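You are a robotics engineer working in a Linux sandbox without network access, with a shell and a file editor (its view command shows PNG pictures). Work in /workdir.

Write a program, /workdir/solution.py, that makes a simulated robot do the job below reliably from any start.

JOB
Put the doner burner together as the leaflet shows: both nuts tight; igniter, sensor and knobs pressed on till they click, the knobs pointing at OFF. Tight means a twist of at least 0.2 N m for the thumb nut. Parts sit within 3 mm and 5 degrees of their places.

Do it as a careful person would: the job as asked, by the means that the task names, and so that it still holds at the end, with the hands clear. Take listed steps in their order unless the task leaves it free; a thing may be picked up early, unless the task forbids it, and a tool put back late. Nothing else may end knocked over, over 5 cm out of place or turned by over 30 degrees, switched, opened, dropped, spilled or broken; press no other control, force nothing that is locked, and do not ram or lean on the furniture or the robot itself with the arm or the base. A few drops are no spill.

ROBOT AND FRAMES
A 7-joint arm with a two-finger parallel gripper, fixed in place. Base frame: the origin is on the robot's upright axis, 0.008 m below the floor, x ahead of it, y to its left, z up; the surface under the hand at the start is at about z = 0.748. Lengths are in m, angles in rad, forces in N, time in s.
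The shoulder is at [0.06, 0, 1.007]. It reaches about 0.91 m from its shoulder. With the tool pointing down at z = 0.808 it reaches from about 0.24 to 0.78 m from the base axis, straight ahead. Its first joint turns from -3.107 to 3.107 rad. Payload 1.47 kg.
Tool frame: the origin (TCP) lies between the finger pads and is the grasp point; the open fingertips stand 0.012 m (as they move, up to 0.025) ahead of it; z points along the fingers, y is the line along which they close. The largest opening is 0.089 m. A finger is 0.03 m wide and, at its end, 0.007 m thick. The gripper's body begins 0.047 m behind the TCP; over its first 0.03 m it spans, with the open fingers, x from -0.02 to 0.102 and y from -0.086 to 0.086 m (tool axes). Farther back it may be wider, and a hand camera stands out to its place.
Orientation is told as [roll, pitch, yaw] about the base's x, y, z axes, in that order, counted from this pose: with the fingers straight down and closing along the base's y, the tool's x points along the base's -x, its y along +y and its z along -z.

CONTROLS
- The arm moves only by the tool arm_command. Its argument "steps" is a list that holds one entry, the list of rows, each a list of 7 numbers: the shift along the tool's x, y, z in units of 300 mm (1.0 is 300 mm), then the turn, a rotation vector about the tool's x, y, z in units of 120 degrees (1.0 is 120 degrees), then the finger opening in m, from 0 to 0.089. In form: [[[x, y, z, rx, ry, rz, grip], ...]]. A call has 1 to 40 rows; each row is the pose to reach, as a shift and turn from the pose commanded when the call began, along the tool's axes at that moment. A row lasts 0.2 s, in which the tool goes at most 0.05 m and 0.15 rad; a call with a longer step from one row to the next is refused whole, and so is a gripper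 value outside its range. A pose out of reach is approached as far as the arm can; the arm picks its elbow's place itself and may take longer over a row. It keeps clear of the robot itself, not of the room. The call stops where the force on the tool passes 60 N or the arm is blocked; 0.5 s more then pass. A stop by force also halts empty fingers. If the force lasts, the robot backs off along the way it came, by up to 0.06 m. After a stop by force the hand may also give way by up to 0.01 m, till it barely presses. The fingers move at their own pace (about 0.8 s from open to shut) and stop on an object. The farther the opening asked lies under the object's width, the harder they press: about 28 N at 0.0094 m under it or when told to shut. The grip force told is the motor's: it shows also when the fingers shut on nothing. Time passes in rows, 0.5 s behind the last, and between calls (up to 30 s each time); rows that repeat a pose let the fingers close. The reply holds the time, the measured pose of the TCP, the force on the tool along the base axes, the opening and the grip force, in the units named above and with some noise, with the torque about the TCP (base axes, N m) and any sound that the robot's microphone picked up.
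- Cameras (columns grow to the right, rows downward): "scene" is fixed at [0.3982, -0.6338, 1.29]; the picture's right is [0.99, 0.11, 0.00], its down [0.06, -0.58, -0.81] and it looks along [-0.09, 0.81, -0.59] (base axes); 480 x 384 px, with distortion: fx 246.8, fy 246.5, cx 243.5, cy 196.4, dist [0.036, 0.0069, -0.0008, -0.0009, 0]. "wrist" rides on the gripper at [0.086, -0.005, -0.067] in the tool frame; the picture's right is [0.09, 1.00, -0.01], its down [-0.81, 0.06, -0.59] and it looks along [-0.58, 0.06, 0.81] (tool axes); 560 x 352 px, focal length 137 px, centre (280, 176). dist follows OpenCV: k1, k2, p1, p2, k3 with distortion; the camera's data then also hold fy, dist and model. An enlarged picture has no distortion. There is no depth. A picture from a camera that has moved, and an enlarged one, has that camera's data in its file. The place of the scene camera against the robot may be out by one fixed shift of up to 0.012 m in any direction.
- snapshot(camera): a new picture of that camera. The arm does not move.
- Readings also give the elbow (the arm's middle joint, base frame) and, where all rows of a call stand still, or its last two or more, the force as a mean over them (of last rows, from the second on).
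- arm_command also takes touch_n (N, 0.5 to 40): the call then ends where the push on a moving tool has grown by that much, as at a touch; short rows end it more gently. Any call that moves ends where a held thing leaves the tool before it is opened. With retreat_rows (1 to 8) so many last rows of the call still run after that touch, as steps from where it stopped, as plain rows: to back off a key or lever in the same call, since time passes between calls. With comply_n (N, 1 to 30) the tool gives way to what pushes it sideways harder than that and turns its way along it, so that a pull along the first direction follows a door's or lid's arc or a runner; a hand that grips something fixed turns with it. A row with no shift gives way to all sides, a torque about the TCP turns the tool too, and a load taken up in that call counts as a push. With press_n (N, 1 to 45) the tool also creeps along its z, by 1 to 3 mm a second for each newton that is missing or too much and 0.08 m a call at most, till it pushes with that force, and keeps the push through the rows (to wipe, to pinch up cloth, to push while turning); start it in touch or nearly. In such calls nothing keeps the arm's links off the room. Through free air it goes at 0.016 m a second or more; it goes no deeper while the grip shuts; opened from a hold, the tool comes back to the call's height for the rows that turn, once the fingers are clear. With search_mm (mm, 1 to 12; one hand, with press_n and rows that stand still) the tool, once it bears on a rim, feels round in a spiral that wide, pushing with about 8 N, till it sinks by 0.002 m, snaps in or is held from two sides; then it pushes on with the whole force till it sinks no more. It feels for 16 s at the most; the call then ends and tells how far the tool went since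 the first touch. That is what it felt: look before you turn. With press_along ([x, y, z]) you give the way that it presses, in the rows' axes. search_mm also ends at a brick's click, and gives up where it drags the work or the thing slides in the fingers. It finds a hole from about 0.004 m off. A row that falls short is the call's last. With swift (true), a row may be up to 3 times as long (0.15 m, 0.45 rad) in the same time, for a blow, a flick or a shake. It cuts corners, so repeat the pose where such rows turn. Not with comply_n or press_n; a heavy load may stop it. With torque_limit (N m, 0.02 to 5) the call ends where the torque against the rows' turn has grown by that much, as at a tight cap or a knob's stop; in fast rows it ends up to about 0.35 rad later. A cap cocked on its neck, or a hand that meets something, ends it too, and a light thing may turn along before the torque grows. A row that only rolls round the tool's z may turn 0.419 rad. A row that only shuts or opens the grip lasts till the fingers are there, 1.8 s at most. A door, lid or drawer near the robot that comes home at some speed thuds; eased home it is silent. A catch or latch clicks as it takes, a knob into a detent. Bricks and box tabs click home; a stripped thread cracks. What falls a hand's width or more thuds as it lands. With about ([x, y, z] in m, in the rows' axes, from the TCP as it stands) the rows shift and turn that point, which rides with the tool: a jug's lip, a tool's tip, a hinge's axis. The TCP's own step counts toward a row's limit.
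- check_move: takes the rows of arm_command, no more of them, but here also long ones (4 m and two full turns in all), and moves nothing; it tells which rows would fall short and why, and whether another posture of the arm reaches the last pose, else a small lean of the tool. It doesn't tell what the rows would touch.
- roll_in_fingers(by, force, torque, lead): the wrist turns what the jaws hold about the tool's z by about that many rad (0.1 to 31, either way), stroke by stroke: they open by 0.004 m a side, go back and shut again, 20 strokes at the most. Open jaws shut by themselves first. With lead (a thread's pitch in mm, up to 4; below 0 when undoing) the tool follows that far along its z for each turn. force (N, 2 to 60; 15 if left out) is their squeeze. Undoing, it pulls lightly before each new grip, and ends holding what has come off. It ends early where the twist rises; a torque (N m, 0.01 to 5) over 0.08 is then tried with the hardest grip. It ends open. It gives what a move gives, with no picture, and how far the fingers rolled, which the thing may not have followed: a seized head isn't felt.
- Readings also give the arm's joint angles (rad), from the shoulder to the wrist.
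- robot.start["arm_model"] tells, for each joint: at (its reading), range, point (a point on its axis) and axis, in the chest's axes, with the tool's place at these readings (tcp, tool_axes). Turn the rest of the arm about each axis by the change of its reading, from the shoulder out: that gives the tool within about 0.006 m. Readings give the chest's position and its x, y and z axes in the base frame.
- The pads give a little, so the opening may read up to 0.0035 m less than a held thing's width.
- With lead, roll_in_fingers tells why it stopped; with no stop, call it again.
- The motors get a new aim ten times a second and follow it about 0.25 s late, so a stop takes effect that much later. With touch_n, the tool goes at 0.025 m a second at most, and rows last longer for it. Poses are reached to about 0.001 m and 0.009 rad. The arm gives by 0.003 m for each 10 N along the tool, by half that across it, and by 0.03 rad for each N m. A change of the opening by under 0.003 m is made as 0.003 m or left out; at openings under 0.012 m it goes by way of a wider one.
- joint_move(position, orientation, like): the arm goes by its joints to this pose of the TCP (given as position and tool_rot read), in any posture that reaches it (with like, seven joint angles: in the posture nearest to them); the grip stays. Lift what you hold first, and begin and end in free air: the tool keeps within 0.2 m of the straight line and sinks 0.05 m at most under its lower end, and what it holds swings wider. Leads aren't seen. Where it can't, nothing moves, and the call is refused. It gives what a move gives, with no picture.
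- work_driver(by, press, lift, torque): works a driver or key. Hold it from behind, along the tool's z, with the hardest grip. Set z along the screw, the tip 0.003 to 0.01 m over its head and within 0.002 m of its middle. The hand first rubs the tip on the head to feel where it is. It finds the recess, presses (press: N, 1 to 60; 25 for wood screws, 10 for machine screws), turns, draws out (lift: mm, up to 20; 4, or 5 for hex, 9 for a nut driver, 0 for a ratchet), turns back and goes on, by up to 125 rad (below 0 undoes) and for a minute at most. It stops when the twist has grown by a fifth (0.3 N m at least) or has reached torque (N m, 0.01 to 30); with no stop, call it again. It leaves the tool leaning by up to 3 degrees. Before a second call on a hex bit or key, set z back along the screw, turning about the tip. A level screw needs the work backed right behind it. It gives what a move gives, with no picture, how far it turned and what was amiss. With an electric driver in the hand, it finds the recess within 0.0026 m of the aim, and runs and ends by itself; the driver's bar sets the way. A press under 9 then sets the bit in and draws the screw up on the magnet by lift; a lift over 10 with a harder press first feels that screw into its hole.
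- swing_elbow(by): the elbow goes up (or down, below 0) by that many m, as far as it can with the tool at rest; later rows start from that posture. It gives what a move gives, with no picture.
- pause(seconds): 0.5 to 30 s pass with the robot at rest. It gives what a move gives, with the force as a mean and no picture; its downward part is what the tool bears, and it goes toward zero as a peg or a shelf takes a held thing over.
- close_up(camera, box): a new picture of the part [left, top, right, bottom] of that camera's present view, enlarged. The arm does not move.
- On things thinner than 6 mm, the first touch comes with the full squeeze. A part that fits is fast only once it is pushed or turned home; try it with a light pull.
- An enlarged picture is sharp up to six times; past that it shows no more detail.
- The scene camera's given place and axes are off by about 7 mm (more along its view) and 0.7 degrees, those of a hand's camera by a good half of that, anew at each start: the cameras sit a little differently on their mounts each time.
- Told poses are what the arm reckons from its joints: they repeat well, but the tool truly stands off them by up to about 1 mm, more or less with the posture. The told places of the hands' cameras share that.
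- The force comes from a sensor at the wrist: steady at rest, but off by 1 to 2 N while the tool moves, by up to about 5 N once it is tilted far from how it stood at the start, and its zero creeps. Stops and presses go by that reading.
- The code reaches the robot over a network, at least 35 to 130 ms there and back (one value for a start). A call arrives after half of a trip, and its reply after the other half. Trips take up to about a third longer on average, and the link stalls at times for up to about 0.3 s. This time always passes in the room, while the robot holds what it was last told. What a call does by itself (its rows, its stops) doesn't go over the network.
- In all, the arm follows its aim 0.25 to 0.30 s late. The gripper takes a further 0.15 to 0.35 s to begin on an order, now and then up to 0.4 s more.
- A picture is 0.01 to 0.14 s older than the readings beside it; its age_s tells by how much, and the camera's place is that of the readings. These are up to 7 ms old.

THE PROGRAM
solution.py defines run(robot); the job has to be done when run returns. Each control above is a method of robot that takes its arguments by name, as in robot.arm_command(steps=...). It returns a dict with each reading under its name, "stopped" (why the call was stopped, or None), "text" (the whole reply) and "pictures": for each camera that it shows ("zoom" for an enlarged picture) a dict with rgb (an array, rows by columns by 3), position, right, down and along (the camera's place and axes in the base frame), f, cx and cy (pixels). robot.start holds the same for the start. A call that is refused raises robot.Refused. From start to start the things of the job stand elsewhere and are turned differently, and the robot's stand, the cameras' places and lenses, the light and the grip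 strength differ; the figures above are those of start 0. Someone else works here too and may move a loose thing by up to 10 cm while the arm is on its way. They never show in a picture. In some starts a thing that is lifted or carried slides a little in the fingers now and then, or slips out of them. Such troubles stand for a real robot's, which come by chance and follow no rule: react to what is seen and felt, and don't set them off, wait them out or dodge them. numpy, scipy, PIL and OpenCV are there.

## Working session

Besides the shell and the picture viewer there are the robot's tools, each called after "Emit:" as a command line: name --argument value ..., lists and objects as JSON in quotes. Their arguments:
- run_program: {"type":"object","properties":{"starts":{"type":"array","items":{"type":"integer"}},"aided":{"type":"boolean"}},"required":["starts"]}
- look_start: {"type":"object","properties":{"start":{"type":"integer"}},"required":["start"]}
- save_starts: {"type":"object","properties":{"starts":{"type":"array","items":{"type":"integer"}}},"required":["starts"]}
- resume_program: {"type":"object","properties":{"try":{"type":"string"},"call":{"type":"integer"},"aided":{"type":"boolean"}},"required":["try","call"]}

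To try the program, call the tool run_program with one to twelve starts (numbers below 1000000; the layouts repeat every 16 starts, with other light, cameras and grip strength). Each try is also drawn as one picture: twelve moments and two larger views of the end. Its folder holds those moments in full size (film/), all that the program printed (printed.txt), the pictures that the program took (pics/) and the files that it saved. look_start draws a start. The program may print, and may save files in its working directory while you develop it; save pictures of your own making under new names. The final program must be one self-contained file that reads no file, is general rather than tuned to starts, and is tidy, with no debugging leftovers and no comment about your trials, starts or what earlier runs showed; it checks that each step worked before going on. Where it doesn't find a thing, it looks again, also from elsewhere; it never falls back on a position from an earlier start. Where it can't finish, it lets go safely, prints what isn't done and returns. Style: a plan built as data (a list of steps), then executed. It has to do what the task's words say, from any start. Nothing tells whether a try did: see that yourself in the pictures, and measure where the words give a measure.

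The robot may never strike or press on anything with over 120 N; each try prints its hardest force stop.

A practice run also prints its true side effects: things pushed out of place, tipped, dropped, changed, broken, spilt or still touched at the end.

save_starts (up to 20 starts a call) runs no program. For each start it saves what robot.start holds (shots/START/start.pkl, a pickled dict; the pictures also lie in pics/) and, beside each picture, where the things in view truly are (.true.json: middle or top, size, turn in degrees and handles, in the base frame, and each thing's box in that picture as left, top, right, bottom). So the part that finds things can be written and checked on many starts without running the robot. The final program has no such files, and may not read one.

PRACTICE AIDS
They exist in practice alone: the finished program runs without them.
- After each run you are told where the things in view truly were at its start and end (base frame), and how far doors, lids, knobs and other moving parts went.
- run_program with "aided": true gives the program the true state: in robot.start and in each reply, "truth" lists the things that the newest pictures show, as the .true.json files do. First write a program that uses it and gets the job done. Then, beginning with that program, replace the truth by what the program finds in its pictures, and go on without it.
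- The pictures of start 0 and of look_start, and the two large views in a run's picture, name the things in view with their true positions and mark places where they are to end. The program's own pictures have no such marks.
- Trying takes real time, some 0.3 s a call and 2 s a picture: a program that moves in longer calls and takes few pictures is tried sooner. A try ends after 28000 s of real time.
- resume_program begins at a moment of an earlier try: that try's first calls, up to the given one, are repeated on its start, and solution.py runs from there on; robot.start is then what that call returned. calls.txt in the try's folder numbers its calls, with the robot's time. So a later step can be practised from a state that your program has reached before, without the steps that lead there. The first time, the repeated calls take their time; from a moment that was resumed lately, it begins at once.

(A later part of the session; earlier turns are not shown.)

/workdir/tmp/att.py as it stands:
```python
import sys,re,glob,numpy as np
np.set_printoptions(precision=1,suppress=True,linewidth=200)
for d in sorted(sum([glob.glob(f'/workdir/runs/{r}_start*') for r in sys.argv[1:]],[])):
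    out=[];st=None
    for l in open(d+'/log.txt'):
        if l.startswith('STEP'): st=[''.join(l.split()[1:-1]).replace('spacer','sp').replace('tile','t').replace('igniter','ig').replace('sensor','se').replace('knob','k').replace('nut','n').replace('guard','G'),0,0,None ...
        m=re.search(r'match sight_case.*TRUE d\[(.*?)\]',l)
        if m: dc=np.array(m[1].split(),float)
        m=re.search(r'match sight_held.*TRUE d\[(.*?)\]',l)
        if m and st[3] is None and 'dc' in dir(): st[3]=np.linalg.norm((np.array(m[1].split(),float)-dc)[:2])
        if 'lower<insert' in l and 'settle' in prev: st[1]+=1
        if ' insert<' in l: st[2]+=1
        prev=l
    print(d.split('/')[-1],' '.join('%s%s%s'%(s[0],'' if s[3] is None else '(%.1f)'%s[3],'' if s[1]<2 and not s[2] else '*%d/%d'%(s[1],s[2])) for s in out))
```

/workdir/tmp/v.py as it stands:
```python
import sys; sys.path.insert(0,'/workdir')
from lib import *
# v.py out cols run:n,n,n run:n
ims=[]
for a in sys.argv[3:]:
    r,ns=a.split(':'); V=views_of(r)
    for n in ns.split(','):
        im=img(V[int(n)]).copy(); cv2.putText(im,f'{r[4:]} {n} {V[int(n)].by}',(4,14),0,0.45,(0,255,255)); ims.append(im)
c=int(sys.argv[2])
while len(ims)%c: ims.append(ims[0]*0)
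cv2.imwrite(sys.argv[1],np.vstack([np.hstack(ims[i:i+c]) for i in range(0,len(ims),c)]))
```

Emit:
run_program --starts '[12,14,15,48,49,50,51,52,53,54,55,56]' --aided true

```text
start 12: the program ran to its end; ended at 1422 s after 790 calls; force stops 0; side effects: none; picture: runs/024_start12/film.png
truly, at the start (base frame, m): burner case middle [0.698, -0.09, 0.784], turned -84.0 degrees; burner tile middle [0.637, 0.158, 0.744], turned 86.0 degrees; burner tile middle [0.709, 0.233, 0.744], turned -52.0 degrees; burner tile middle [0.633, 0.283, 0.744], turned 135.0 degrees; burner tile middle [0.336, 0.062, 0.744], turned 71.0 degrees; burner guard middle [0.516, -0.096, 0.756], turned 88.0 degrees; spacer middle [0.462, -0.196, 0.749], turned 55.0 degrees; spacer middle [0.454, -0.275, 0.749], turned 105.0 degrees; thumb nut middle [0.729, -0.359, 0.745], turned 96.0 degrees; gas knob middle [0.501, -0.425, 0.761], turned -119.0 degrees; spark igniter middle [0.609, -0.474, 0.773], turned -102.0 degrees; thumb nut middle [0.438, -0.353, 0.745], turned -79.0 degrees; gas knob middle [0.4, -0.479, 0.752], turned 93.0 degrees; flame sensor middle [0.574, -0.551, 0.773], turned 1.0 degrees; guard rest middle [0.533, -0.084, 0.745], turned -89.0 degrees
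truly, at the end (base frame, m): burner case middle [0.696, -0.09, 0.784], turned -85.0 degrees; burner tile middle [0.735, -0.11, 0.79], turned -85.0 degrees; burner tile middle [0.722, 0.034, 0.79], turned -85.0 degrees; burner tile middle [0.742, -0.183, 0.79], turned 95.0 degrees; burner tile middle [0.728, -0.038, 0.79], turned -85.0 degrees; burner guard middle [0.731, -0.075, 0.81], turned 95.0 degrees; spacer middle [0.717, 0.093, 0.795], turned -156.0 degrees; thumb nut middle [0.746, -0.242, 0.822], turned -1.0 degrees; gas knob middle [0.669, -0.21, 0.803], turned -85.0 degrees; spark igniter middle [0.679, -0.006, 0.811], turned -52.0 degrees; thumb nut middle [0.717, 0.093, 0.822], turned -134.0 degrees; gas knob middle [0.647, 0.049, 0.803], turned -86.0 degrees; flame sensor middle [0.691, -0.151, 0.811], turned 35.0 degrees; burner leaflet middle [0.943, -0.121, 0.874], turned -92.0 degrees; guard rest middle [0.533, -0.085, 0.745], turned -89.0 degrees; parts board middle [0.555, -0.45, 0.749], turned -94.0 degrees

start 14: the program ran to its end; ended at 1227 s after 734 calls; force stops 0; side effects: none; picture: runs/024_start14/film.png
truly, at the start (base frame, m): burner case middle [0.7, 0.169, 0.791], turned -72.0 degrees; burner tile middle [0.561, 0.454, 0.752], turned 101.0 degrees; burner tile middle [0.298, 0.396, 0.752], turned 51.0 degrees; burner tile middle [0.543, 0.586, 0.752], turned 178.0 degrees; burner tile middle [0.777, 0.412, 0.752], turned 78.0 degrees; burner guard middle [0.492, 0.218, 0.763], turned 89.0 degrees; spacer middle [0.758, -0.152, 0.756], turned 15.0 degrees; spacer middle [0.503, -0.281, 0.756], turned -125.0 degrees; thumb nut middle [0.835, -0.163, 0.752], turned 84.0 degrees; gas knob middle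 [0.562, -0.266, 0.768], turned -37.0 degrees; spark igniter middle [0.651, -0.299, 0.779], turned 148.0 degrees; thumb nut middle [0.392, -0.25, 0.752], turned 177.0 degrees; gas knob middle [0.494, -0.343, 0.76], turned 7.0 degrees; flame sensor middle [0.65, -0.239, 0.779], turned -3.0 degrees; guard rest middle [0.492, 0.218, 0.752], turned -91.0 degrees; parts board middle [0.61, -0.238, 0.756], turned -94.0 degrees
truly, at the end (base frame, m): burner case middle [0.7, 0.169, 0.791], turned -72.0 degrees; burner tile middle [0.763, 0.091, 0.796], turned -72.0 degrees; burner tile middle [0.719, 0.225, 0.796], turned 108.0 degrees; burner tile middle [0.741, 0.158, 0.796], turned 109.0 degrees; burner tile middle [0.697, 0.293, 0.796], turned 108.0 degrees; burner guard middle [0.73, 0.192, 0.816], turned -72.0 degrees; spacer middle [0.68, 0.347, 0.801], turned -107.0 degrees; thumb nut middle [0.679, 0.347, 0.827], turned 64.0 degrees; gas knob middle [0.623, 0.289, 0.809], turned -72.0 degrees; spark igniter middle [0.665, 0.245, 0.817], turned -165.0 degrees; thumb nut middle [0.781, 0.037, 0.827], turned 139.0 degrees; gas knob middle [0.701, 0.05, 0.809], turned -72.0 degrees; flame sensor middle [0.709, 0.11, 0.817], turned 14.0 degrees; burner leaflet middle [0.944, 0.126, 0.877], turned -90.0 degrees; guard rest middle [0.491, 0.218, 0.752], turned -91.0 degrees; parts board middle [0.611, -0.238, 0.756], turned -94.0 degrees

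start 15: the program ran to its end; ended at 1227 s after 733 calls; force stops 0; side effects: none; picture: runs/024_start15/film.png
truly, at the start (base frame, m): burner case middle [0.701, -0.066, 0.781], turned -80.0 degrees; burner tile middle [0.548, 0.196, 0.743], turned 69.0 degrees; burner tile middle [0.33, 0.118, 0.743], turned -14.0 degrees; burner tile middle [0.556, 0.43, 0.743], turned 60.0 degrees; burner tile middle [0.654, 0.291, 0.743], turned 158.0 degrees; burner guard middle [0.54, -0.052, 0.754], turned -94.0 degrees; spacer middle [0.522, -0.26, 0.747], turned 67.0 degrees; spacer middle [0.474, -0.363, 0.747], turned -80.0 degrees; thumb nut middle [0.467, -0.2, 0.744], turned 175.0 degrees; gas knob middle [0.579, -0.428, 0.758], turned -96.0 degrees; spark igniter middle [0.631, -0.462, 0.769], turned -47.0 degrees; thumb nut middle [0.363, -0.038, 0.744], turned -2.0 degrees; gas knob middle [0.351, -0.461, 0.75], turned -8.0 degrees; flame sensor middle [0.66, -0.424, 0.769], turned -137.0 degrees; guard rest middle [0.531, -0.027, 0.743], turned -81.0 degrees; parts board middle [0.609, -0.4, 0.747], turned -99.0 degrees
truly, at the end (base frame, m): burner case middle [0.701, -0.066, 0.781], turned -80.0 degrees; burner tile middle [0.714, 0.052, 0.786], turned -80.0 degrees; burner tile middle [0.726, -0.015, 0.786], turned -80.0 degrees; burner tile middle [0.751, -0.149, 0.786], turned -80.0 degrees; burner tile middle [0.738, -0.082, 0.786], turned 100.0 degrees; burner guard middle [0.732, -0.047, 0.805], turned -80.0 degrees; spacer middle [0.704, 0.108, 0.79], turned -13.0 degrees; thumb nut middle [0.76, -0.203, 0.815], turned -27.0 degrees; gas knob middle [0.643, 0.06, 0.798], turned -80.0 degrees; spark igniter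 middle [0.677, 0.011, 0.805], turned -3.0 degrees; thumb nut middle [0.704, 0.107, 0.815], turned 158.0 degrees; gas knob middle [0.685, -0.18, 0.798], turned -80.0 degrees; flame sensor middle [0.701, -0.123, 0.805], turned -109.0 degrees; burner leaflet middle [0.944, -0.033, 0.867], turned -77.0 degrees; guard rest middle [0.531, -0.026, 0.743], turned -81.0 degrees; parts board middle [0.609, -0.4, 0.747], turned -99.0 degrees

start 48: the program ran to its end; ended at 1151 s after 622 calls; force stops 0; side effects: none; picture: runs/024_start48/film.png
truly, at the start (base frame, m): burner case middle [0.644, 0.073, 0.79], turned -98.0 degrees; burner tile middle [0.332, 0.197, 0.754], turned 71.0 degrees; burner tile middle [0.359, 0.438, 0.754], turned -8.0 degrees; burner tile middle [0.586, 0.398, 0.754], turned -162.0 degrees; burner tile middle [0.519, 0.446, 0.754], turned 31.0 degrees; burner guard middle [0.483, 0.131, 0.766], turned -83.0 degrees; spacer middle [0.496, -0.077, 0.758], turned -118.0 degrees; spacer middle [0.779, 0.026, 0.758], turned 4.0 degrees; thumb nut middle [0.748, -0.321, 0.754], turned 58.0 degrees; gas knob middle [0.54, -0.276, 0.769], turned -105.0 degrees; spark igniter middle [0.623, -0.317, 0.779], turned -154.0 degrees; thumb nut middle [0.405, -0.324, 0.754], turned -178.0 degrees; gas knob middle [0.576, -0.343, 0.769], turned -19.0 degrees; flame sensor middle [0.641, -0.277, 0.779], turned -18.0 degrees; guard rest middle [0.467, 0.154, 0.755], turned -66.0 degrees
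truly, at the end (base frame, m): burner case middle [0.644, 0.073, 0.79], turned -98.0 degrees; burner tile middle [0.691, 0.179, 0.796], turned 82.0 degrees; burner tile middle [0.673, 0.047, 0.796], turned 82.0 degrees; burner tile middle [0.665, -0.02, 0.796], turned -97.0 degrees; burner tile middle [0.683, 0.112, 0.796], turned 82.0 degrees; burner guard middle [0.678, 0.079, 0.814], turned -98.0 degrees; spacer middle [0.7, 0.232, 0.8], turned -33.0 degrees; thumb nut middle [0.699, 0.232, 0.825], turned 165.0 degrees; gas knob middle [0.628, 0.206, 0.808], turned -98.0 degrees; spark igniter middle [0.645, 0.151, 0.815], turned -74.0 degrees; thumb nut middle [0.657, -0.073, 0.825], turned -79.0 degrees; gas knob middle [0.595, -0.029, 0.808], turned -98.0 degrees; flame sensor middle [0.627, 0.019, 0.815], turned 19.0 degrees; parts board middle [0.585, -0.248, 0.758], turned -71.0 degrees; guard rest middle [0.467, 0.154, 0.755], turned -66.0 degrees; burner leaflet middle [0.882, 0.184, 0.883], turned -79.0 degrees

start 49: the program ran to its end; ended at 1448 s after 815 calls; force stops 0; side effects: none; picture: runs/024_start49/film.png
truly, at the start (base frame, m): burner case middle [0.653, 0.353, 0.779], turned -88.0 degrees; burner tile middle [0.37, 0.539, 0.743], turned 109.0 degrees; burner tile middle [0.25, 0.558, 0.743], turned -46.0 degrees; burner tile middle [0.461, 0.592, 0.743], turned -130.0 degrees; burner tile middle [0.284, 0.317, 0.743], turned 132.0 degrees; burner guard middle [0.498, 0.238, 0.755], turned -85.0 degrees; spacer middle [0.449, 0.097, 0.747], turned 6.0 degrees; spacer middle [0.428, 0.137, 0.747], turned -36.0 degrees; thumb nut middle [0.495, -0.123, 0.743], turned 59.0 degrees; gas knob middle [0.581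, -0.068, 0.757], turned -107.0 degrees; spark igniter middle [0.678, -0.118, 0.768], turned -22.0 degrees; thumb nut middle [0.751, 0.019, 0.743], turned -85.0 degrees; gas knob middle [0.737, -0.086, 0.75], turned -21.0 degrees; flame sensor middle [0.658, -0.076, 0.768], turned -64.0 degrees; guard rest middle [0.511, 0.247, 0.744], turned -78.0 degrees
truly, at the end (base frame, m): burner case middle [0.652, 0.353, 0.779], turned -87.0 degrees; burner tile middle [0.686, 0.332, 0.784], turned 92.0 degrees; burner tile middle [0.682, 0.397, 0.784], turned -87.0 degrees; burner tile middle [0.689, 0.267, 0.784], turned -87.0 degrees; burner tile middle [0.679, 0.464, 0.784], turned 93.0 degrees; burner guard middle [0.684, 0.365, 0.802], turned -88.0 degrees; spacer middle [0.677, 0.518, 0.788], turned 53.0 degrees; thumb nut middle [0.691, 0.214, 0.813], turned 44.0 degrees; gas knob middle [0.612, 0.479, 0.796], turned -87.0 degrees; spark igniter middle [0.639, 0.429, 0.803], turned 26.0 degrees; thumb nut middle [0.677, 0.517, 0.813], turned -84.0 degrees; gas knob middle [0.623, 0.245, 0.796], turned -87.0 degrees; flame sensor middle [0.645, 0.298, 0.803], turned -29.0 degrees; guard rest middle [0.511, 0.247, 0.744], turned -78.0 degrees; burner leaflet middle [0.92, 0.239, 0.88], turned -73.0 degrees

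start 50: the program ran to its end; ended at 1319 s after 772 calls; force stops 0; side effects: none; picture: runs/024_start50/film.png
truly, at the start (base frame, m): burner case middle [0.676, -0.073, 0.786], turned -114.0 degrees; burner tile middle [0.802, 0.209, 0.745], turned -75.0 degrees; burner tile middle [0.682, 0.259, 0.745], turned 68.0 degrees; burner tile middle [0.454, 0.054, 0.745], turned 118.0 degrees; burner tile middle [0.408, 0.22, 0.745], turned 1.0 degrees; burner guard middle [0.52, 0.03, 0.756], turned 66.0 degrees; spacer middle [0.494, -0.58, 0.75], turned 85.0 degrees; spacer middle [0.417, -0.151, 0.75], turned -106.0 degrees; thumb nut middle [0.485, -0.456, 0.754], turned 28.0 degrees; gas knob middle [0.429, -0.359, 0.761], turned 130.0 degrees; spark igniter middle [0.538, -0.398, 0.773], turned 173.0 degrees; thumb nut middle [0.63, -0.338, 0.745], turned 138.0 degrees; gas knob middle [0.272, -0.366, 0.753], turned -113.0 degrees; flame sensor middle [0.53, -0.459, 0.773], turned -173.0 degrees; parts board middle [0.507, -0.371, 0.75], turned -108.0 degrees
truly, at the end (base frame, m): burner case middle [0.674, -0.075, 0.786], turned -114.0 degrees; burner tile middle [0.761, 0.023, 0.792], turned -114.0 degrees; burner tile middle [0.667, -0.182, 0.792], turned 66.0 degrees; burner tile middle [0.699, -0.114, 0.792], turned -114.0 degrees; burner tile middle [0.729, -0.046, 0.792], turned 66.0 degrees; burner guard middle [0.714, -0.079, 0.812], turned 66.0 degrees; spacer middle [0.785, 0.078, 0.796], turned 135.0 degrees; thumb nut middle [0.643, -0.236, 0.824], turned -31.0 degrees; gas knob middle [0.7, 0.073, 0.805], turned -114.0 degrees; spark igniter middle [0.701, 0.009, 0.813], turned -139.0 degrees; thumb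 nut middle [0.785, 0.078, 0.824], turned 123.0 degrees; gas knob middle [0.59, -0.169, 0.805], turned -114.0 degrees; flame sensor middle [0.639, -0.127, 0.813], turned -137.0 degrees; guard rest middle [0.541, 0.02, 0.745], turned -109.0 degrees; parts board middle [0.507, -0.371, 0.75], turned -108.0 degrees; burner leaflet middle [0.907, -0.13, 0.879], turned -107.0 degrees

start 51: the program ran to its end; ended at 1194 s after 666 calls; force stops 0; side effects: none; picture: runs/024_start51/film.png
truly, at the start (base frame, m): burner case middle [0.673, -0.03, 0.794], turned -86.0 degrees; burner tile middle [0.684, 0.238, 0.755], turned 22.0 degrees; burner tile middle [0.324, 0.369, 0.755], turned 171.0 degrees; burner tile middle [0.426, 0.393, 0.755], turned -137.0 degrees; burner tile middle [0.514, 0.265, 0.755], turned -121.0 degrees; burner guard middle [0.413, -0.043, 0.766], turned 107.0 degrees; spacer middle [0.355, -0.281, 0.76], turned -52.0 degrees; spacer middle [0.591, -0.316, 0.768], turned -127.0 degrees; gas knob middle [0.466, -0.349, 0.767], turned 177.0 degrees; spark igniter middle [0.613, -0.377, 0.782], turned 108.0 degrees; thumb nut middle [0.479, -0.249, 0.756], turned -1.0 degrees; gas knob middle [0.589, -0.424, 0.771], turned -57.0 degrees; flame sensor middle [0.629, -0.474, 0.782], turned -63.0 degrees; parts board middle [0.571, -0.384, 0.76], turned -76.0 degrees; guard rest middle [0.435, -0.027, 0.756], turned -68.0 degrees
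truly, at the end (base frame, m): burner case middle [0.671, -0.03, 0.794], turned -87.0 degrees; burner tile middle [0.712, -0.122, 0.799], turned -87.0 degrees; burner tile middle [0.699, 0.09, 0.799], turned -87.0 degrees; burner tile middle [0.703, 0.02, 0.799], turned 93.0 degrees; burner tile middle [0.707, -0.051, 0.799], turned 94.0 degrees; burner guard middle [0.704, -0.017, 0.819], turned 93.0 degrees; spacer middle [0.696, 0.147, 0.804], turned 79.0 degrees; thumb nut middle [0.715, -0.178, 0.83], turned -96.0 degrees; gas knob middle [0.641, -0.145, 0.812], turned -86.0 degrees; spark igniter middle [0.656, 0.052, 0.819], turned 142.0 degrees; thumb nut middle [0.695, 0.147, 0.83], turned -164.0 degrees; gas knob middle [0.626, 0.105, 0.812], turned -86.0 degrees; flame sensor middle [0.664, -0.089, 0.819], turned -28.0 degrees; burner leaflet middle [0.87, -0.003, 0.878], turned -88.0 degrees; guard rest middle [0.436, -0.027, 0.756], turned -68.0 degrees; parts board middle [0.571, -0.384, 0.76], turned -76.0 degrees

start 52: the program ran to its end; ended at 1363 s after 792 calls; force stops 0; side effects: none; picture: runs/024_start52/film.png
truly, at the start (base frame, m): burner case middle [0.678, 0.143, 0.788], turned -88.0 degrees; burner tile middle [0.71, 0.513, 0.75], turned -97.0 degrees; burner tile middle [0.426, 0.462, 0.75], turned -149.0 degrees; burner tile middle [0.568, 0.521, 0.75], turned -44.0 degrees; burner tile middle [0.345, 0.214, 0.75], turned -25.0 degrees; burner guard middle [0.498, 0.118, 0.759], turned 105.0 degrees; spacer middle [0.441, 0.007, 0.754], turned -97.0 degrees; spacer middle [0.366, -0.063, 0.754], turned -54.0 degrees; thumb nut middle [0.724, -0.133, 0.758], turned -93.0 degrees; gas knob middle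 [0.639, -0.244, 0.765], turned -57.0 degrees; thumb nut middle [0.43, -0.144, 0.75], turned 124.0 degrees; gas knob middle [0.556, -0.414, 0.757], turned -156.0 degrees; flame sensor middle [0.689, -0.231, 0.777], turned 18.0 degrees
truly, at the end (base frame, m): burner case middle [0.678, 0.143, 0.788], turned -88.0 degrees; burner tile middle [0.707, 0.263, 0.794], turned -88.0 degrees; burner tile middle [0.71, 0.191, 0.794], turned -88.0 degrees; burner tile middle [0.714, 0.121, 0.794], turned 92.0 degrees; burner tile middle [0.717, 0.05, 0.794], turned 93.0 degrees; burner guard middle [0.712, 0.156, 0.813], turned 92.0 degrees; spacer middle [0.706, 0.32, 0.798], turned -96.0 degrees; thumb nut middle [0.719, -0.007, 0.825], turned 123.0 degrees; gas knob middle [0.636, 0.28, 0.807], turned -88.0 degrees; spark igniter middle [0.664, 0.225, 0.814], turned 29.0 degrees; thumb nut middle [0.706, 0.32, 0.825], turned 12.0 degrees; gas knob middle [0.646, 0.028, 0.807], turned -88.0 degrees; flame sensor middle [0.67, 0.084, 0.814], turned 35.0 degrees; guard rest middle [0.521, 0.13, 0.75], turned -77.0 degrees; burner leaflet middle [0.944, 0.074, 0.886], turned -90.0 degrees; parts board middle [0.641, -0.208, 0.754], turned -102.0 degrees

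start 53: the program ran to its end; ended at 1307 s after 701 calls; force stops 0; side effects: none; picture: runs/024_start53/film.png
truly, at the start (base frame, m): burner case middle [0.63, -0.271, 0.786], turned -106.0 degrees; burner tile middle [0.742, 0.105, 0.748], turned 71.0 degrees; burner tile middle [0.41, -0.015, 0.748], turned -47.0 degrees; burner tile middle [0.708, 0.006, 0.748], turned -10.0 degrees; burner tile middle [0.511, -0.026, 0.748], turned -50.0 degrees; burner guard middle [0.453, -0.285, 0.759], turned 54.0 degrees; spacer middle [0.492, -0.518, 0.76], turned 146.0 degrees; spacer middle [0.426, -0.727, 0.753], turned -8.0 degrees; thumb nut middle [0.612, -0.51, 0.749], turned 66.0 degrees; gas knob middle [0.279, -0.405, 0.756], turned -144.0 degrees; spark igniter middle [0.472, -0.615, 0.774], turned 153.0 degrees; thumb nut middle [0.431, -0.489, 0.757], turned -10.0 degrees; gas knob middle [0.304, -0.657, 0.756], turned 108.0 degrees; flame sensor middle [0.482, -0.665, 0.774], turned -102.0 degrees
truly, at the end (base frame, m): burner case middle [0.629, -0.27, 0.786], turned -106.0 degrees; burner tile middle [0.675, -0.237, 0.791], turned -107.0 degrees; burner tile middle [0.655, -0.302, 0.791], turned -106.0 degrees; burner tile middle [0.637, -0.367, 0.791], turned -106.0 degrees; burner tile middle [0.694, -0.171, 0.791], turned 74.0 degrees; burner guard middle [0.665, -0.27, 0.81], turned 73.0 degrees; spacer middle [0.71, -0.118, 0.795], turned 96.0 degrees; thumb nut middle [0.71, -0.118, 0.82], turned 42.0 degrees; gas knob middle [0.634, -0.133, 0.803], turned -106.0 degrees; spark igniter middle [0.643, -0.192, 0.81], turned -163.0 degrees; thumb nut middle [0.621, -0.419, 0.82], turned -30.0 degrees; gas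 knob middle [0.565, -0.366, 0.803], turned -106.0 degrees; flame sensor middle [0.604, -0.322, 0.81], turned -73.0 degrees; guard rest middle [0.443, -0.277, 0.749], turned -106.0 degrees; burner leaflet middle [0.879, -0.374, 0.868], turned -117.0 degrees; parts board middle [0.455, -0.591, 0.753], turned -108.0 degrees

start 54: the program ran to its end; ended at 1225 s after 706 calls; force stops 0; side effects: none; picture: runs/024_start54/film.png
truly, at the start (base frame, m): burner case middle [0.678, 0.138, 0.793], turned -80.0 degrees; burner tile middle [0.605, 0.526, 0.753], turned 151.0 degrees; burner tile middle [0.594, 0.443, 0.753], turned -33.0 degrees; burner tile middle [0.513, 0.38, 0.753], turned -2.0 degrees; burner tile middle [0.378, 0.187, 0.753], turned -12.0 degrees; burner guard middle [0.474, 0.124, 0.764], turned 87.0 degrees; spacer middle [0.493, -0.128, 0.766], turned -79.0 degrees; spacer middle [0.74, -0.291, 0.757], turned -171.0 degrees; thumb nut middle [0.482, -0.213, 0.761], turned -171.0 degrees; gas knob middle [0.548, -0.21, 0.769], turned 32.0 degrees; spark igniter middle [0.625, -0.23, 0.781], turned 138.0 degrees; thumb nut middle [0.322, -0.283, 0.753], turned 114.0 degrees; gas knob middle [0.581, -0.324, 0.769], turned -35.0 degrees; flame sensor middle [0.61, -0.303, 0.781], turned 61.0 degrees; parts board middle [0.566, -0.227, 0.757], turned -73.0 degrees
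truly, at the end (base frame, m): burner case middle [0.679, 0.138, 0.793], turned -80.0 degrees; burner tile middle [0.707, 0.193, 0.799], turned -80.0 degrees; burner tile middle [0.733, 0.05, 0.799], turned -80.0 degrees; burner tile middle [0.72, 0.121, 0.799], turned 101.0 degrees; burner tile middle [0.694, 0.265, 0.799], turned 100.0 degrees; burner guard middle [0.714, 0.157, 0.819], turned 100.0 degrees; spacer middle [0.684, 0.324, 0.803], turned -71.0 degrees; thumb nut middle [0.743, -0.01, 0.83], turned 158.0 degrees; gas knob middle [0.617, 0.272, 0.812], turned -80.0 degrees; spark igniter middle [0.654, 0.22, 0.82], turned 175.0 degrees; thumb nut middle [0.683, 0.323, 0.83], turned 109.0 degrees; gas knob middle [0.663, 0.015, 0.812], turned -80.0 degrees; flame sensor middle [0.679, 0.076, 0.82], turned 42.0 degrees; guard rest middle [0.488, 0.114, 0.753], turned -80.0 degrees; burner leaflet middle [0.913, 0.234, 0.888], turned -82.0 degrees; parts board middle [0.566, -0.227, 0.757], turned -73.0 degrees

start 55: the program ran to its end; ended at 1274 s after 793 calls; force stops 0; side effects: none; picture: runs/024_start55/film.png
truly, at the start (base frame, m): burner case middle [0.656, 0.205, 0.791], turned -84.0 degrees; burner tile middle [0.473, 0.682, 0.754], turned 43.0 degrees; burner tile middle [0.709, 0.5, 0.754], turned -161.0 degrees; burner tile middle [0.31, 0.418, 0.754], turned -37.0 degrees; burner tile middle [0.547, 0.479, 0.754], turned -9.0 degrees; burner guard middle [0.507, 0.182, 0.767], turned -91.0 degrees; spacer middle [0.644, -0.034, 0.759], turned -124.0 degrees; spacer middle [0.778, -0.038, 0.759], turned 15.0 degrees; thumb nut middle [0.408, -0.205, 0.755], turned 69.0 degrees; gas knob middle [0.491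, -0.183, 0.761], turned -140.0 degrees; thumb nut middle [0.42, 0.116, 0.755], turned 6.0 degrees; gas knob middle [0.64, -0.231, 0.769], turned -50.0 degrees; guard rest middle [0.499, 0.172, 0.756], turned -69.0 degrees; parts board middle [0.62, -0.175, 0.759], turned -65.0 degrees
truly, at the end (base frame, m): burner case middle [0.656, 0.205, 0.791], turned -84.0 degrees; burner tile middle [0.684, 0.253, 0.796], turned 97.0 degrees; burner tile middle [0.676, 0.32, 0.796], turned -83.0 degrees; burner tile middle [0.699, 0.121, 0.796], turned -84.0 degrees; burner tile middle [0.691, 0.187, 0.796], turned 96.0 degrees; burner guard middle [0.689, 0.221, 0.815], turned -84.0 degrees; spacer middle [0.67, 0.374, 0.801], turned 142.0 degrees; thumb nut middle [0.705, 0.066, 0.825], turned -53.0 degrees; gas knob middle [0.634, 0.094, 0.808], turned -83.0 degrees; spark igniter middle [0.638, 0.282, 0.815], turned 77.0 degrees; thumb nut middle [0.671, 0.374, 0.825], turned -134.0 degrees; gas knob middle [0.607, 0.331, 0.808], turned -84.0 degrees; flame sensor middle [0.653, 0.149, 0.815], turned 101.0 degrees; guard rest middle [0.499, 0.172, 0.756], turned -69.0 degrees; burner leaflet middle [0.895, 0.182, 0.891], turned -76.0 degrees; parts board middle [0.62, -0.168, 0.759], turned -64.0 degrees

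start 56: the program ran to its end; ended at 553 s after 366 calls; force stops 0; side effects: none; picture: runs/024_start56/film.png
truly, at the start (base frame, m): burner case middle [0.725, 0.194, 0.792], turned -73.0 degrees; burner tile middle [0.438, 0.471, 0.755], turned -44.0 degrees; burner tile middle [0.682, 0.459, 0.755], turned -125.0 degrees; burner tile middle [0.344, 0.226, 0.755], turned 30.0 degrees; burner tile middle [0.467, 0.629, 0.755], turned 122.0 degrees; burner guard middle [0.517, 0.262, 0.766], turned -96.0 degrees; spacer middle [0.523, -0.252, 0.76], turned 158.0 degrees; spacer middle [0.62, -0.015, 0.76], turned -13.0 degrees; thumb nut middle [0.744, -0.092, 0.764], turned -104.0 degrees; gas knob middle [0.55, -0.112, 0.763], turned -166.0 degrees; spark igniter middle [0.717, -0.154, 0.781], turned -49.0 degrees; thumb nut middle [0.835, -0.109, 0.756], turned -124.0 degrees; gas knob middle [0.627, -0.259, 0.77], turned 16.0 degrees; flame sensor middle [0.753, -0.22, 0.781], turned 95.0 degrees; guard rest middle [0.537, 0.266, 0.756], turned -86.0 degrees
truly, at the end (base frame, m): burner case middle [0.725, 0.194, 0.792], turned -73.0 degrees; burner tile middle [0.725, 0.312, 0.798], turned -74.0 degrees; burner tile middle [0.763, 0.183, 0.798], turned 107.0 degrees; burner tile middle [0.744, 0.247, 0.798], turned 107.0 degrees; burner tile middle [0.782, 0.118, 0.798], turned -73.0 degrees; burner guard middle [0.517, 0.262, 0.766], turned -96.0 degrees; spacer middle [0.677, -0.014, 0.757], turned -125.0 degrees; thumb nut middle [0.744, -0.092, 0.764], turned -104.0 degrees; gas knob middle [0.55, -0.112, 0.763], turned -166.0 degrees; spark igniter middle [0.693, 0.268, 0.817], turned -17.0 degrees; thumb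 nut middle [0.835, -0.109, 0.756], turned -124.0 degrees; gas knob middle [0.627, -0.259, 0.77], turned 16.0 degrees; flame sensor middle [0.731, 0.138, 0.817], turned 124.0 degrees; parts board middle [0.689, -0.153, 0.76], turned -85.0 degrees; guard rest middle [0.537, 0.266, 0.756], turned -86.0 degrees
```

```bash
cd /workdir && ./sm 024; python3 tmp/att.py 024
```

```text
== /workdir/runs/024_start12 14 steps
PRINT tile 3: the arm was stopped (stopped in row 11: the held thing left the tool; the commanded pose is now the measured one)
  SETDOWN tile
TTTTTTTTTTTTTTTT
== /workdir/runs/024_start14 13 steps
  SETDOWN tile
TTTTTTTTTTTTTTTT
== /workdir/runs/024_start15 13 steps
TTTTTTTTTTTTTFTT
== /workdir/runs/024_start48 13 steps
TTTTTFFTTTTTFF
== /workdir/runs/024_start49 16 steps
PRINT tile 1: the fingers did not get hold of the tile
PRINT tile 4: the arm was stopped (stopped in row 6: the held thing left the tool; the commanded pose is now the measured one)
PRINT tile 4: the arm was stopped (stopped in row 4: the held thing left the tool; the commanded pose is now the measured one)
TTTTFTTTTTTTFTTT
== /workdir/runs/024_start50 14 steps
  SETDOWN tile
PRINT knob 2: the arm was stopped (stopped in row 4: the held thing left the tool; the commanded pose is now the measured one)
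TTTTTTTTTTTTTTTT
== /workdir/runs/024_start51 13 steps
TTTTTTTTTTTTTTTT
== /workdir/runs/024_start52 14 steps
  SETDOWN tile
  SETDOWN tile
PRINT tile 4: the fingers did not get hold of the tile
TTTTTTTTTTTTTTTT
== /workdir/runs/024_start53 14 steps
PRINT nut 2: the fingers did not get hold of the nut
TTTTTTTTTTTTTTTT
== /workdir/runs/024_start54 16 steps
PRINT tile 1: the arm was stopped (stopped in row 4: the held thing left the tool; the commanded pose is now the measured one)
PRINT tile 2: the fingers did not get hold of the tile
  SETDOWN tile
PRINT nut 2: the arm was stopped (stopped in row 3: the held thing left the tool; the commanded pose is now the measured one)
TTTTFTFFTTTFFTTF
== /workdir/runs/024_start55 13 steps
  SETDOWN tile
TTTTTTTTTTTTTTTT
== /workdir/runs/024_start56 14 steps
PRINT tile 1: the tile sits badly in the fingers
  SETDOWN tile
PRINT spacer 2: the arm was stopped (stopped in row 4: the held thing left the tool; the commanded pose is now the measured one)
PRINT spacer 2: the fingers find no way to the spacer
PRINT spacer 2: the fingers find no way to the spacer
PRINT spacer 2: the fingers find no way to the spacer
PRINT spacer 2: the fingers find no way to the spacer
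PRINT spacer 2: the fingers find no way to the spacer
PRINT Stopped: spacer 2 failed time and again. Not done: spacer 2, guard, nut 1, nut 2, knob 1, knob 2.

024_start12 t1(0.7) t2(1.1) t3 t3(4.1) t4(3.1) ig(0.6) se(0.7) sp1(2.6) sp2(1.2)*1/1 G(1.6) n1(1.2) n2(3.1) k1(0.7)*1/1 k2(2.1)
024_start14 t1(2.4) t2(1.1) t3(1.1) t4(3.2) ig(1.3) se(0.8) sp1(0.6) sp2(1.6) G(2.1) n1(1.1) n2(1.9) k1(0.4) k2(1.3)*1/1
024_start15 t1(2.2) t2(0.9) t3(0.2) t4(1.7) ig(0.6) se(1.2) sp1(1.9) sp2(2.3) G(1.0) n1(1.3) n2(2.2) k1(0.3) k2(0.4)
024_start48 t1(1.3) t2(1.4) t3(1.6) t4(0.9) ig(0.9) se(1.5) sp1(0.9) sp2(2.7) G(2.1) n1(0.9) n2(0.6)*1/1 k1(2.3)*1/1 k2(1.3)
024_start49 t1 t1(1.5) t2(2.4) t3(0.7) t4 t4 t4(2.4) ig(1.6) se(0.7) sp1(0.8) sp2(1.5) G(2.5) n1(1.6) n2(0.8) k1(2.1) k2(1.3)
024_start50 t1(0.9) t2(2.2) t3(0.7) t4(0.9) ig(2.7) se(1.1) sp1(2.2) sp2(0.7) G(1.5) n1(1.4)*1/1 n2(1.3) k1(2.6)*1/1 k2 k2(1.1)
024_start51 t1(0.5) t2(1.3) t3(1.1) t4(2.3) ig(0.8) se(0.9) sp1(1.0)*1/1 sp2(2.4) G(0.4)*1/1 n1(2.1)*1/1 n2(2.1)*1/1 k1(1.7)*1/1 k2(2.1)*1/1
024_start52 t1(1.2) t2(3.0) t3(1.2) t4 t4(0.8) ig(2.5)*1/1 se(0.3) sp1(1.6) sp2(2.1) G(2.7) n1(0.4)*1/1 n2(0.8) k1(0.9)*1/1 k2(0.4)
024_start53 t1(0.8) t2(1.4) t3(1.1)*2/1 t4(0.8) ig(1.9)*1/1 se(0.3)*1/1 sp1(1.2)*1/1 sp2(1.8)*1/1 G(0.4)*1/1 n1(0.8)*1/1 n2 n2(2.1)*1/1 k1(2.4)*1/1 k2(0.5)
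024_start54 t1 t1(1.1)*2/0 t2 t2(1.7) t3(1.9) t4(2.1) ig(1.5) se(1.1) sp1(0.6) sp2(0.9) G(1.7) n1(1.6) n2 n2(1.2) k1(2.4) k2(1.7)*1/1
024_start55 t1(1.7) t2(1.2) t3(0.5) t4(0.5) ig(1.6)*1/1 se(1.3) sp1(2.5)*1/1 sp2(3.2) G(2.0)*1/1 n1(1.9) n2(1.8) k1(1.5) k2(0.8)
024_start56 t1(1.5) t1(0.7) t2(0.6) t3(0.5) t4(1.1) ig(0.9) se(0.9) sp1(1.4) sp2 sp2 sp2 sp2 sp2 sp2
```

```bash
cd /workdir && for s in 12 49 50 54 56; do echo "== $s"; ./ctx 024_start$s "PRINT.*left the tool" 4 6 3 190 | grep -vE "PRINT|STEP|rise<" | sed 's/q3.* F/F/; s/T \[.*\] w/w/' | awk '/left the tool/{f=1;print;next} f&&/go<fly/{next} /^--/{f=0} {print}'; done
```

```text
== 12
 t251.3 grip<pick [0.6375 0.1569 0.7676] y-1.64 l0.00 F [-0.6 -0.2 0.2] w46.8 28
 t252.6 go<pick [0.6375 0.1572 0.7876] y-1.64 l0.00 F [-0.4 -0.2 -0.7] w46.8 28
 t254.1 go<fly_over [0.6369 0.1566 0.8825] y-1.64 l0.00 F [-0.5 -0.2 -0.6] w46.8 28
 t256.9 go<fly_over [0.6863 0.0271 0.8823] y-3.10 l0.00 F [-0.5 -0.2 -0.3] w35.6 0 stopped in row 11: the held thing left the tool
 RECOG inspect v[60, 61] tile[0.6866 0.0271 0.7904] yaw2 tilt0 -> tile[0.6761 0.0303 0.7904] yaw25 tilt0 0.57 TRUE d[ 1.9 1.7 10.6] yaw23 tilt8
 PICK tile[0.6761 0.0303 0.7904] yaw25 tilt0 lean18 roll0.5 play14
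== 49
 t301.6 grip<pick [0.3874 0.6368 0.7654] y-2.28 l0.00 F [-0.5 -0.2 0.1] w42.1 25
 t302.9 go<pick [0.3871 0.6367 0.7856] y-2.28 l0.00 F [-0.3 0. -0.3] w42.1 26
 t304.5 go<fly_over [0.3874 0.6362 0.8791] y-2.28 l0.04 F [-0.2 0. -0.3] w42.1 25
 t306.3 go<fly_over [0.5044 0.4926 0.8792] y-1.98 l0.02 F [-0.1 0.4 -0.2] w32.0 0 heard: thud stopped in row 6: the held thing left the tool
 RECOG inspect v[68, 69] tile[0.5044 0.4928 0.742 ] yaw66 tilt1 -> tile[0.4925 0.5112 0.7424] yaw73 tilt0 0.93 TRUE d[0.5 0.8 0.6] yaw-107 tilt0
 PICK tile[0.4925 0.5112 0.7424] yaw73 tilt0 lean0 roll-0.4 play14
--
 t319.8 lower<pick [0.4924 0.5105 0.7655] y-1.87 l0.01 F [-0.2 -0.1 0.3] w55.9 0
 t321.3 grip<pick [0.4924 0.5105 0.7657] y-1.87 l0.01 F [-0.2 -0.1 0.4] w42.1 25
 t322.6 go<pick [0.4923 0.5102 0.7857] y-1.87 l0.01 F [-0.1 0. -0.5] w42.1 25
 t324.1 go<fly_over [0.4917 0.5102 0.8789] y-1.87 l0.01 F [-0.2 -0.1 -0.1] w32.0 0 stopped in row 4: the held thing left the tool
 RECOG inspect v[71, 72] tile[0.4919 0.5108 0.7415] yaw73 tilt0 -> tile[0.4906 0.5042 0.7414] yaw74 tilt3 0.72 TRUE d[0.4 1.8 1.6] yaw-106 tilt0
 PICK tile[0.4906 0.5042 0.7414] yaw74 tilt3 lean3 roll-0.4 play14
== 50
 t1254.5 lower<pick [ 0.2726 -0.3662 0.7771] y2.75 l0.01 F [ 0.7 -0.2 -0.5] w26.8 0
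 t1255.9 grip<pick [ 0.2725 -0.3662 0.7771] y2.75 l0.01 F [ 0.6 -0.2 -0.5] w12.7 28
 t1257.2 go<pick [ 0.2728 -0.3656 0.7972] y2.75 l0.01 F [ 0.8 -0.3 -0.5] w12.7 28
 t1258.5 go<fly_over [ 0.2726 -0.3651 0.8916] y2.75 l0.01 F [ 0.7 -0.1 -0.6] w1.6 0 stopped in row 4: the held thing left the tool
 t1263.1 keep_elbow_up<fly_over [ 0.2715 -0.3631 0.8546] y1.30 l0.00 F [ 0.6 0. -0.4] w1.6 0 out of reach, approached as far as the arm can: row 1
 RECOG inspect v[153, 154] knob[ 0.2723 -0.3652 0.7498] yaw-112 tilt0 -> knob[ 0.2674 -0.3676 0.7512] yaw-107 tilt0 0.87 TRUE d[ 0.6 -0.4 1.8] yaw-106 tilt0
== 54
 t140.4 lower<pick [0.3774 0.1872 0.775 ] y2.94 l0.00 F [-0.7 -0.1 -0.4] w60.8 0
 t142.1 grip<pick [0.3775 0.187 0.7749] y2.94 l0.00 F [-0.6 0.2 0.1] w46.7 25
 t143.3 go<pick [0.3775 0.1878 0.7946] y2.94 l0.00 F [-0.3 0.5 -0.6] w46.7 26
 t144.5 go<fly_over [0.3767 0.1873 0.8808] y2.94 l0.01 F [-0.5 0.3 -0.4] w36.7 0 stopped in row 4: the held thing left the tool
 t147.1 keep_elbow_up<fly_over [0.3843 0.186 0.864 ] y2.88 l0.00 F [-0.1 0.1 -0.1] w36.7 0 out of reach, approached as far as the arm can: row 1
 RECOG inspect v[36, 37] tile[0.3767 0.1874 0.7513] yaw168 tilt0 -> tile[0.3764 0.1864 0.7518] yaw171 tilt0 0.93 TRUE d[0.6 0.6 1.2] yaw-9 tilt0
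--
 t858.5 go<settle [ 0.4819 -0.2129 0.8035] y2.36 l0.00 F [-0.9 0.9 -0.1] w42.4 0
 t860.1 lower<pick [ 0.4825 -0.2127 0.7823] y2.36 l0.00 F [-0.1 0.4 0.2] w42.4 0
 t861.7 grip<pick [ 0.4822 -0.213 0.7827] y2.36 l0.00 F [-0.3 0.5 0.1] w28.9 26
 t863.2 go<pick [ 0.4825 -0.2131 0.8033] y2.36 l0.00 F [-0.5 0.7 0.2] w18.4 0 stopped in row 3: the held thing left the tool
 RECOG inspect v[137, 138] nut[ 0.4822 -0.2129 0.7605] yaw0 tilt1 -> nut[ 0.4817 -0.2122 0.7613] yaw0 tilt1 0.89 TRUE d[ 0.3 0.2 -0.3] yaw-174 tilt0
 PICK nut[ 0.4817 -0.2122 0.7613] yaw0 tilt1 lean0 roll-0.2 play14
== 56
 t502.7 grip<pick [ 0.6254 -0.017 0.7819] y-3.14 l0.23 F [ 0.3 -0.3 0. ] w16.9 26
 t503.9 go<pick [ 0.6251 -0.0164 0.8026] y-3.14 l0.23 F [ 0.4 -0.3 -0.3] w16.9 26
 t505.4 go<fly_over [ 0.6253 -0.0169 0.8976] y-3.14 l0.23 F [ 0.4 -0.5 -0.6] w16.9 27
 t506.9 go<fly_over [0.7181 0.0257 0.8986] y2.88 l0.22 F [ 0.4 -0.2 0.2] w6.5 0 heard: thud stopped in row 4: the held thing left the tool
 RECOG inspect v[102, 103] spacer[0.7125 0.0271 0.8024] yaw-15 tilt0 -> spacer[ 0.6771 -0.0142 0.7582] yaw55 tilt90 0.84 TRUE d[-0.1 0.2 -1.2] yaw-125 tilt90
```

```bash
cd /workdir && grep -E "RECOG.*spacer" runs/024_start56/log.txt | cut -c1-200; ./ctx 024_start56 "sits badly" 9 0 1 200; n=$(grep -E "RECOG.*spacer" runs/024_start56/log.txt | tail -1 | sed 's/.*v\[\([0-9]*\), \([0-9]*\)\].*/\1,\2/'); python3 tmp/v.py tmp/o.png 2 024_start56:$n
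```

```text
  RECOG inspect v[91, 92] spacer[ 0.5218 -0.2535  0.7602] yaw0 tilt0 -> spacer[ 0.5219 -0.253   0.7592] yaw0 tilt0 0.92 TRUE d[1.1 1.  0.8] yaw158 tilt0
  RECOG check v[96, 97] spacer[0.7094 0.3654 0.8026] yaw92 tilt0 -> spacer[0.7095 0.3639 0.8026] yaw92 tilt0 0.93 TRUE d[-0.5  1.1 -0.6] yaw-106 tilt0
  RECOG inspect v[99, 100] spacer[ 0.6195 -0.0168  0.7602] yaw0 tilt0 -> spacer[ 0.6198 -0.0162  0.7589] yaw0 tilt0 0.93 TRUE d[0.2 1.2 1.1] yaw-13 tilt0
  RECOG inspect v[102, 103] spacer[0.7125 0.0271 0.8024] yaw-15 tilt0 -> spacer[ 0.6771 -0.0142  0.7582] yaw55 tilt90 0.84 TRUE d[-0.1  0.2 -1.2] yaw-125 tilt90
  RECOG inspect v[104, 105] spacer[ 0.6771 -0.0142  0.7582] yaw55 tilt90 -> spacer[ 0.6771 -0.0146  0.7582] yaw55 tilt90 0.78 TRUE d[-0.1  0.6 -1.2] yaw-125 tilt90
  RECOG inspect v[106, 107] spacer[ 0.6771 -0.0146  0.7582] yaw55 tilt90 -> spacer[ 0.6767 -0.0145  0.7575] yaw55 tilt90 0.86 TRUE d[ 0.3  0.5 -0.5] yaw-125 tilt90
  RECOG inspect v[108, 109] spacer[ 0.6767 -0.0145  0.7575] yaw55 tilt90 -> spacer[ 0.6768 -0.0146  0.7575] yaw55 tilt90 0.86 TRUE d[ 0.2  0.6 -0.5] yaw-125 tilt90
  RECOG inspect v[110, 111] spacer[ 0.6768 -0.0146  0.7575] yaw55 tilt90 -> spacer[ 0.677  -0.0148  0.7575] yaw55 tilt90 0.86 TRUE d[ 0.   0.8 -0.5] yaw-125 tilt90
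 PICK tile[0.4386 0.4699 0.7556] yaw136 tilt0 lean8 roll-1.6 play14
 t154.9 go<fly_over [0.4428 0.4687 0.8434] y-0.76 l0.14 q3 0.55 q7 -1.40 F [ 0.6 -0.2 -0.3] T [0.04 0.09 0.01] w56.7 0
 match pick v[39] 0.90 tile[0.4384 0.4704 0.7556] yaw136 tilt0 TRUE d[-0.4 0.6 -0.6] yaw-44 tilt0
 t156.2 go<settle [0.4434 0.4699 0.8015] y-0.76 l0.14 q3 0.52 q7 -1.39 F [ 0.6 -0.1 -0.2] T [0.02 0.07 0.01] w56.7 0
 t157.8 go<settle [0.4422 0.4678 0.798 ] y-0.76 l0.14 q3 0.52 q7 -1.39 F [ 0.4 -0.3 -0.1] T [0.06 0.05 0. ] w56.7 0
 t158.7 go<settle [0.4408 0.4683 0.7965] y-0.76 l0.14 q3 0.52 q7 -1.39 F [ 0.6 -0.1 -0.1] T [0.04 0.06 0.01] w56.7 0
 t160.1 lower<pick [0.4408 0.4685 0.7794] y-0.76 l0.14 q3 0.50 q7 -1.38 F [ 0.5 -0.1 -0.1] T [0.04 0.05 0. ] w56.7 0
 t161.7 grip<pick [0.4409 0.4685 0.7797] y-0.76 l0.14 q3 0.50 q7 -1.38 F [ 0.4 -0.1 0.2] T [0. 0.03 0. ] w43.2 27
 t162.9 go<pick [0.4412 0.4685 0.7998] y-0.76 l0.14 q3 0.52 q7 -1.39 F [ 0.3 -0.2 -0.9] T [0.05 0.03 0. ] w43.2 27
PRINT tile 1: the tile sits badly in the fingers
```

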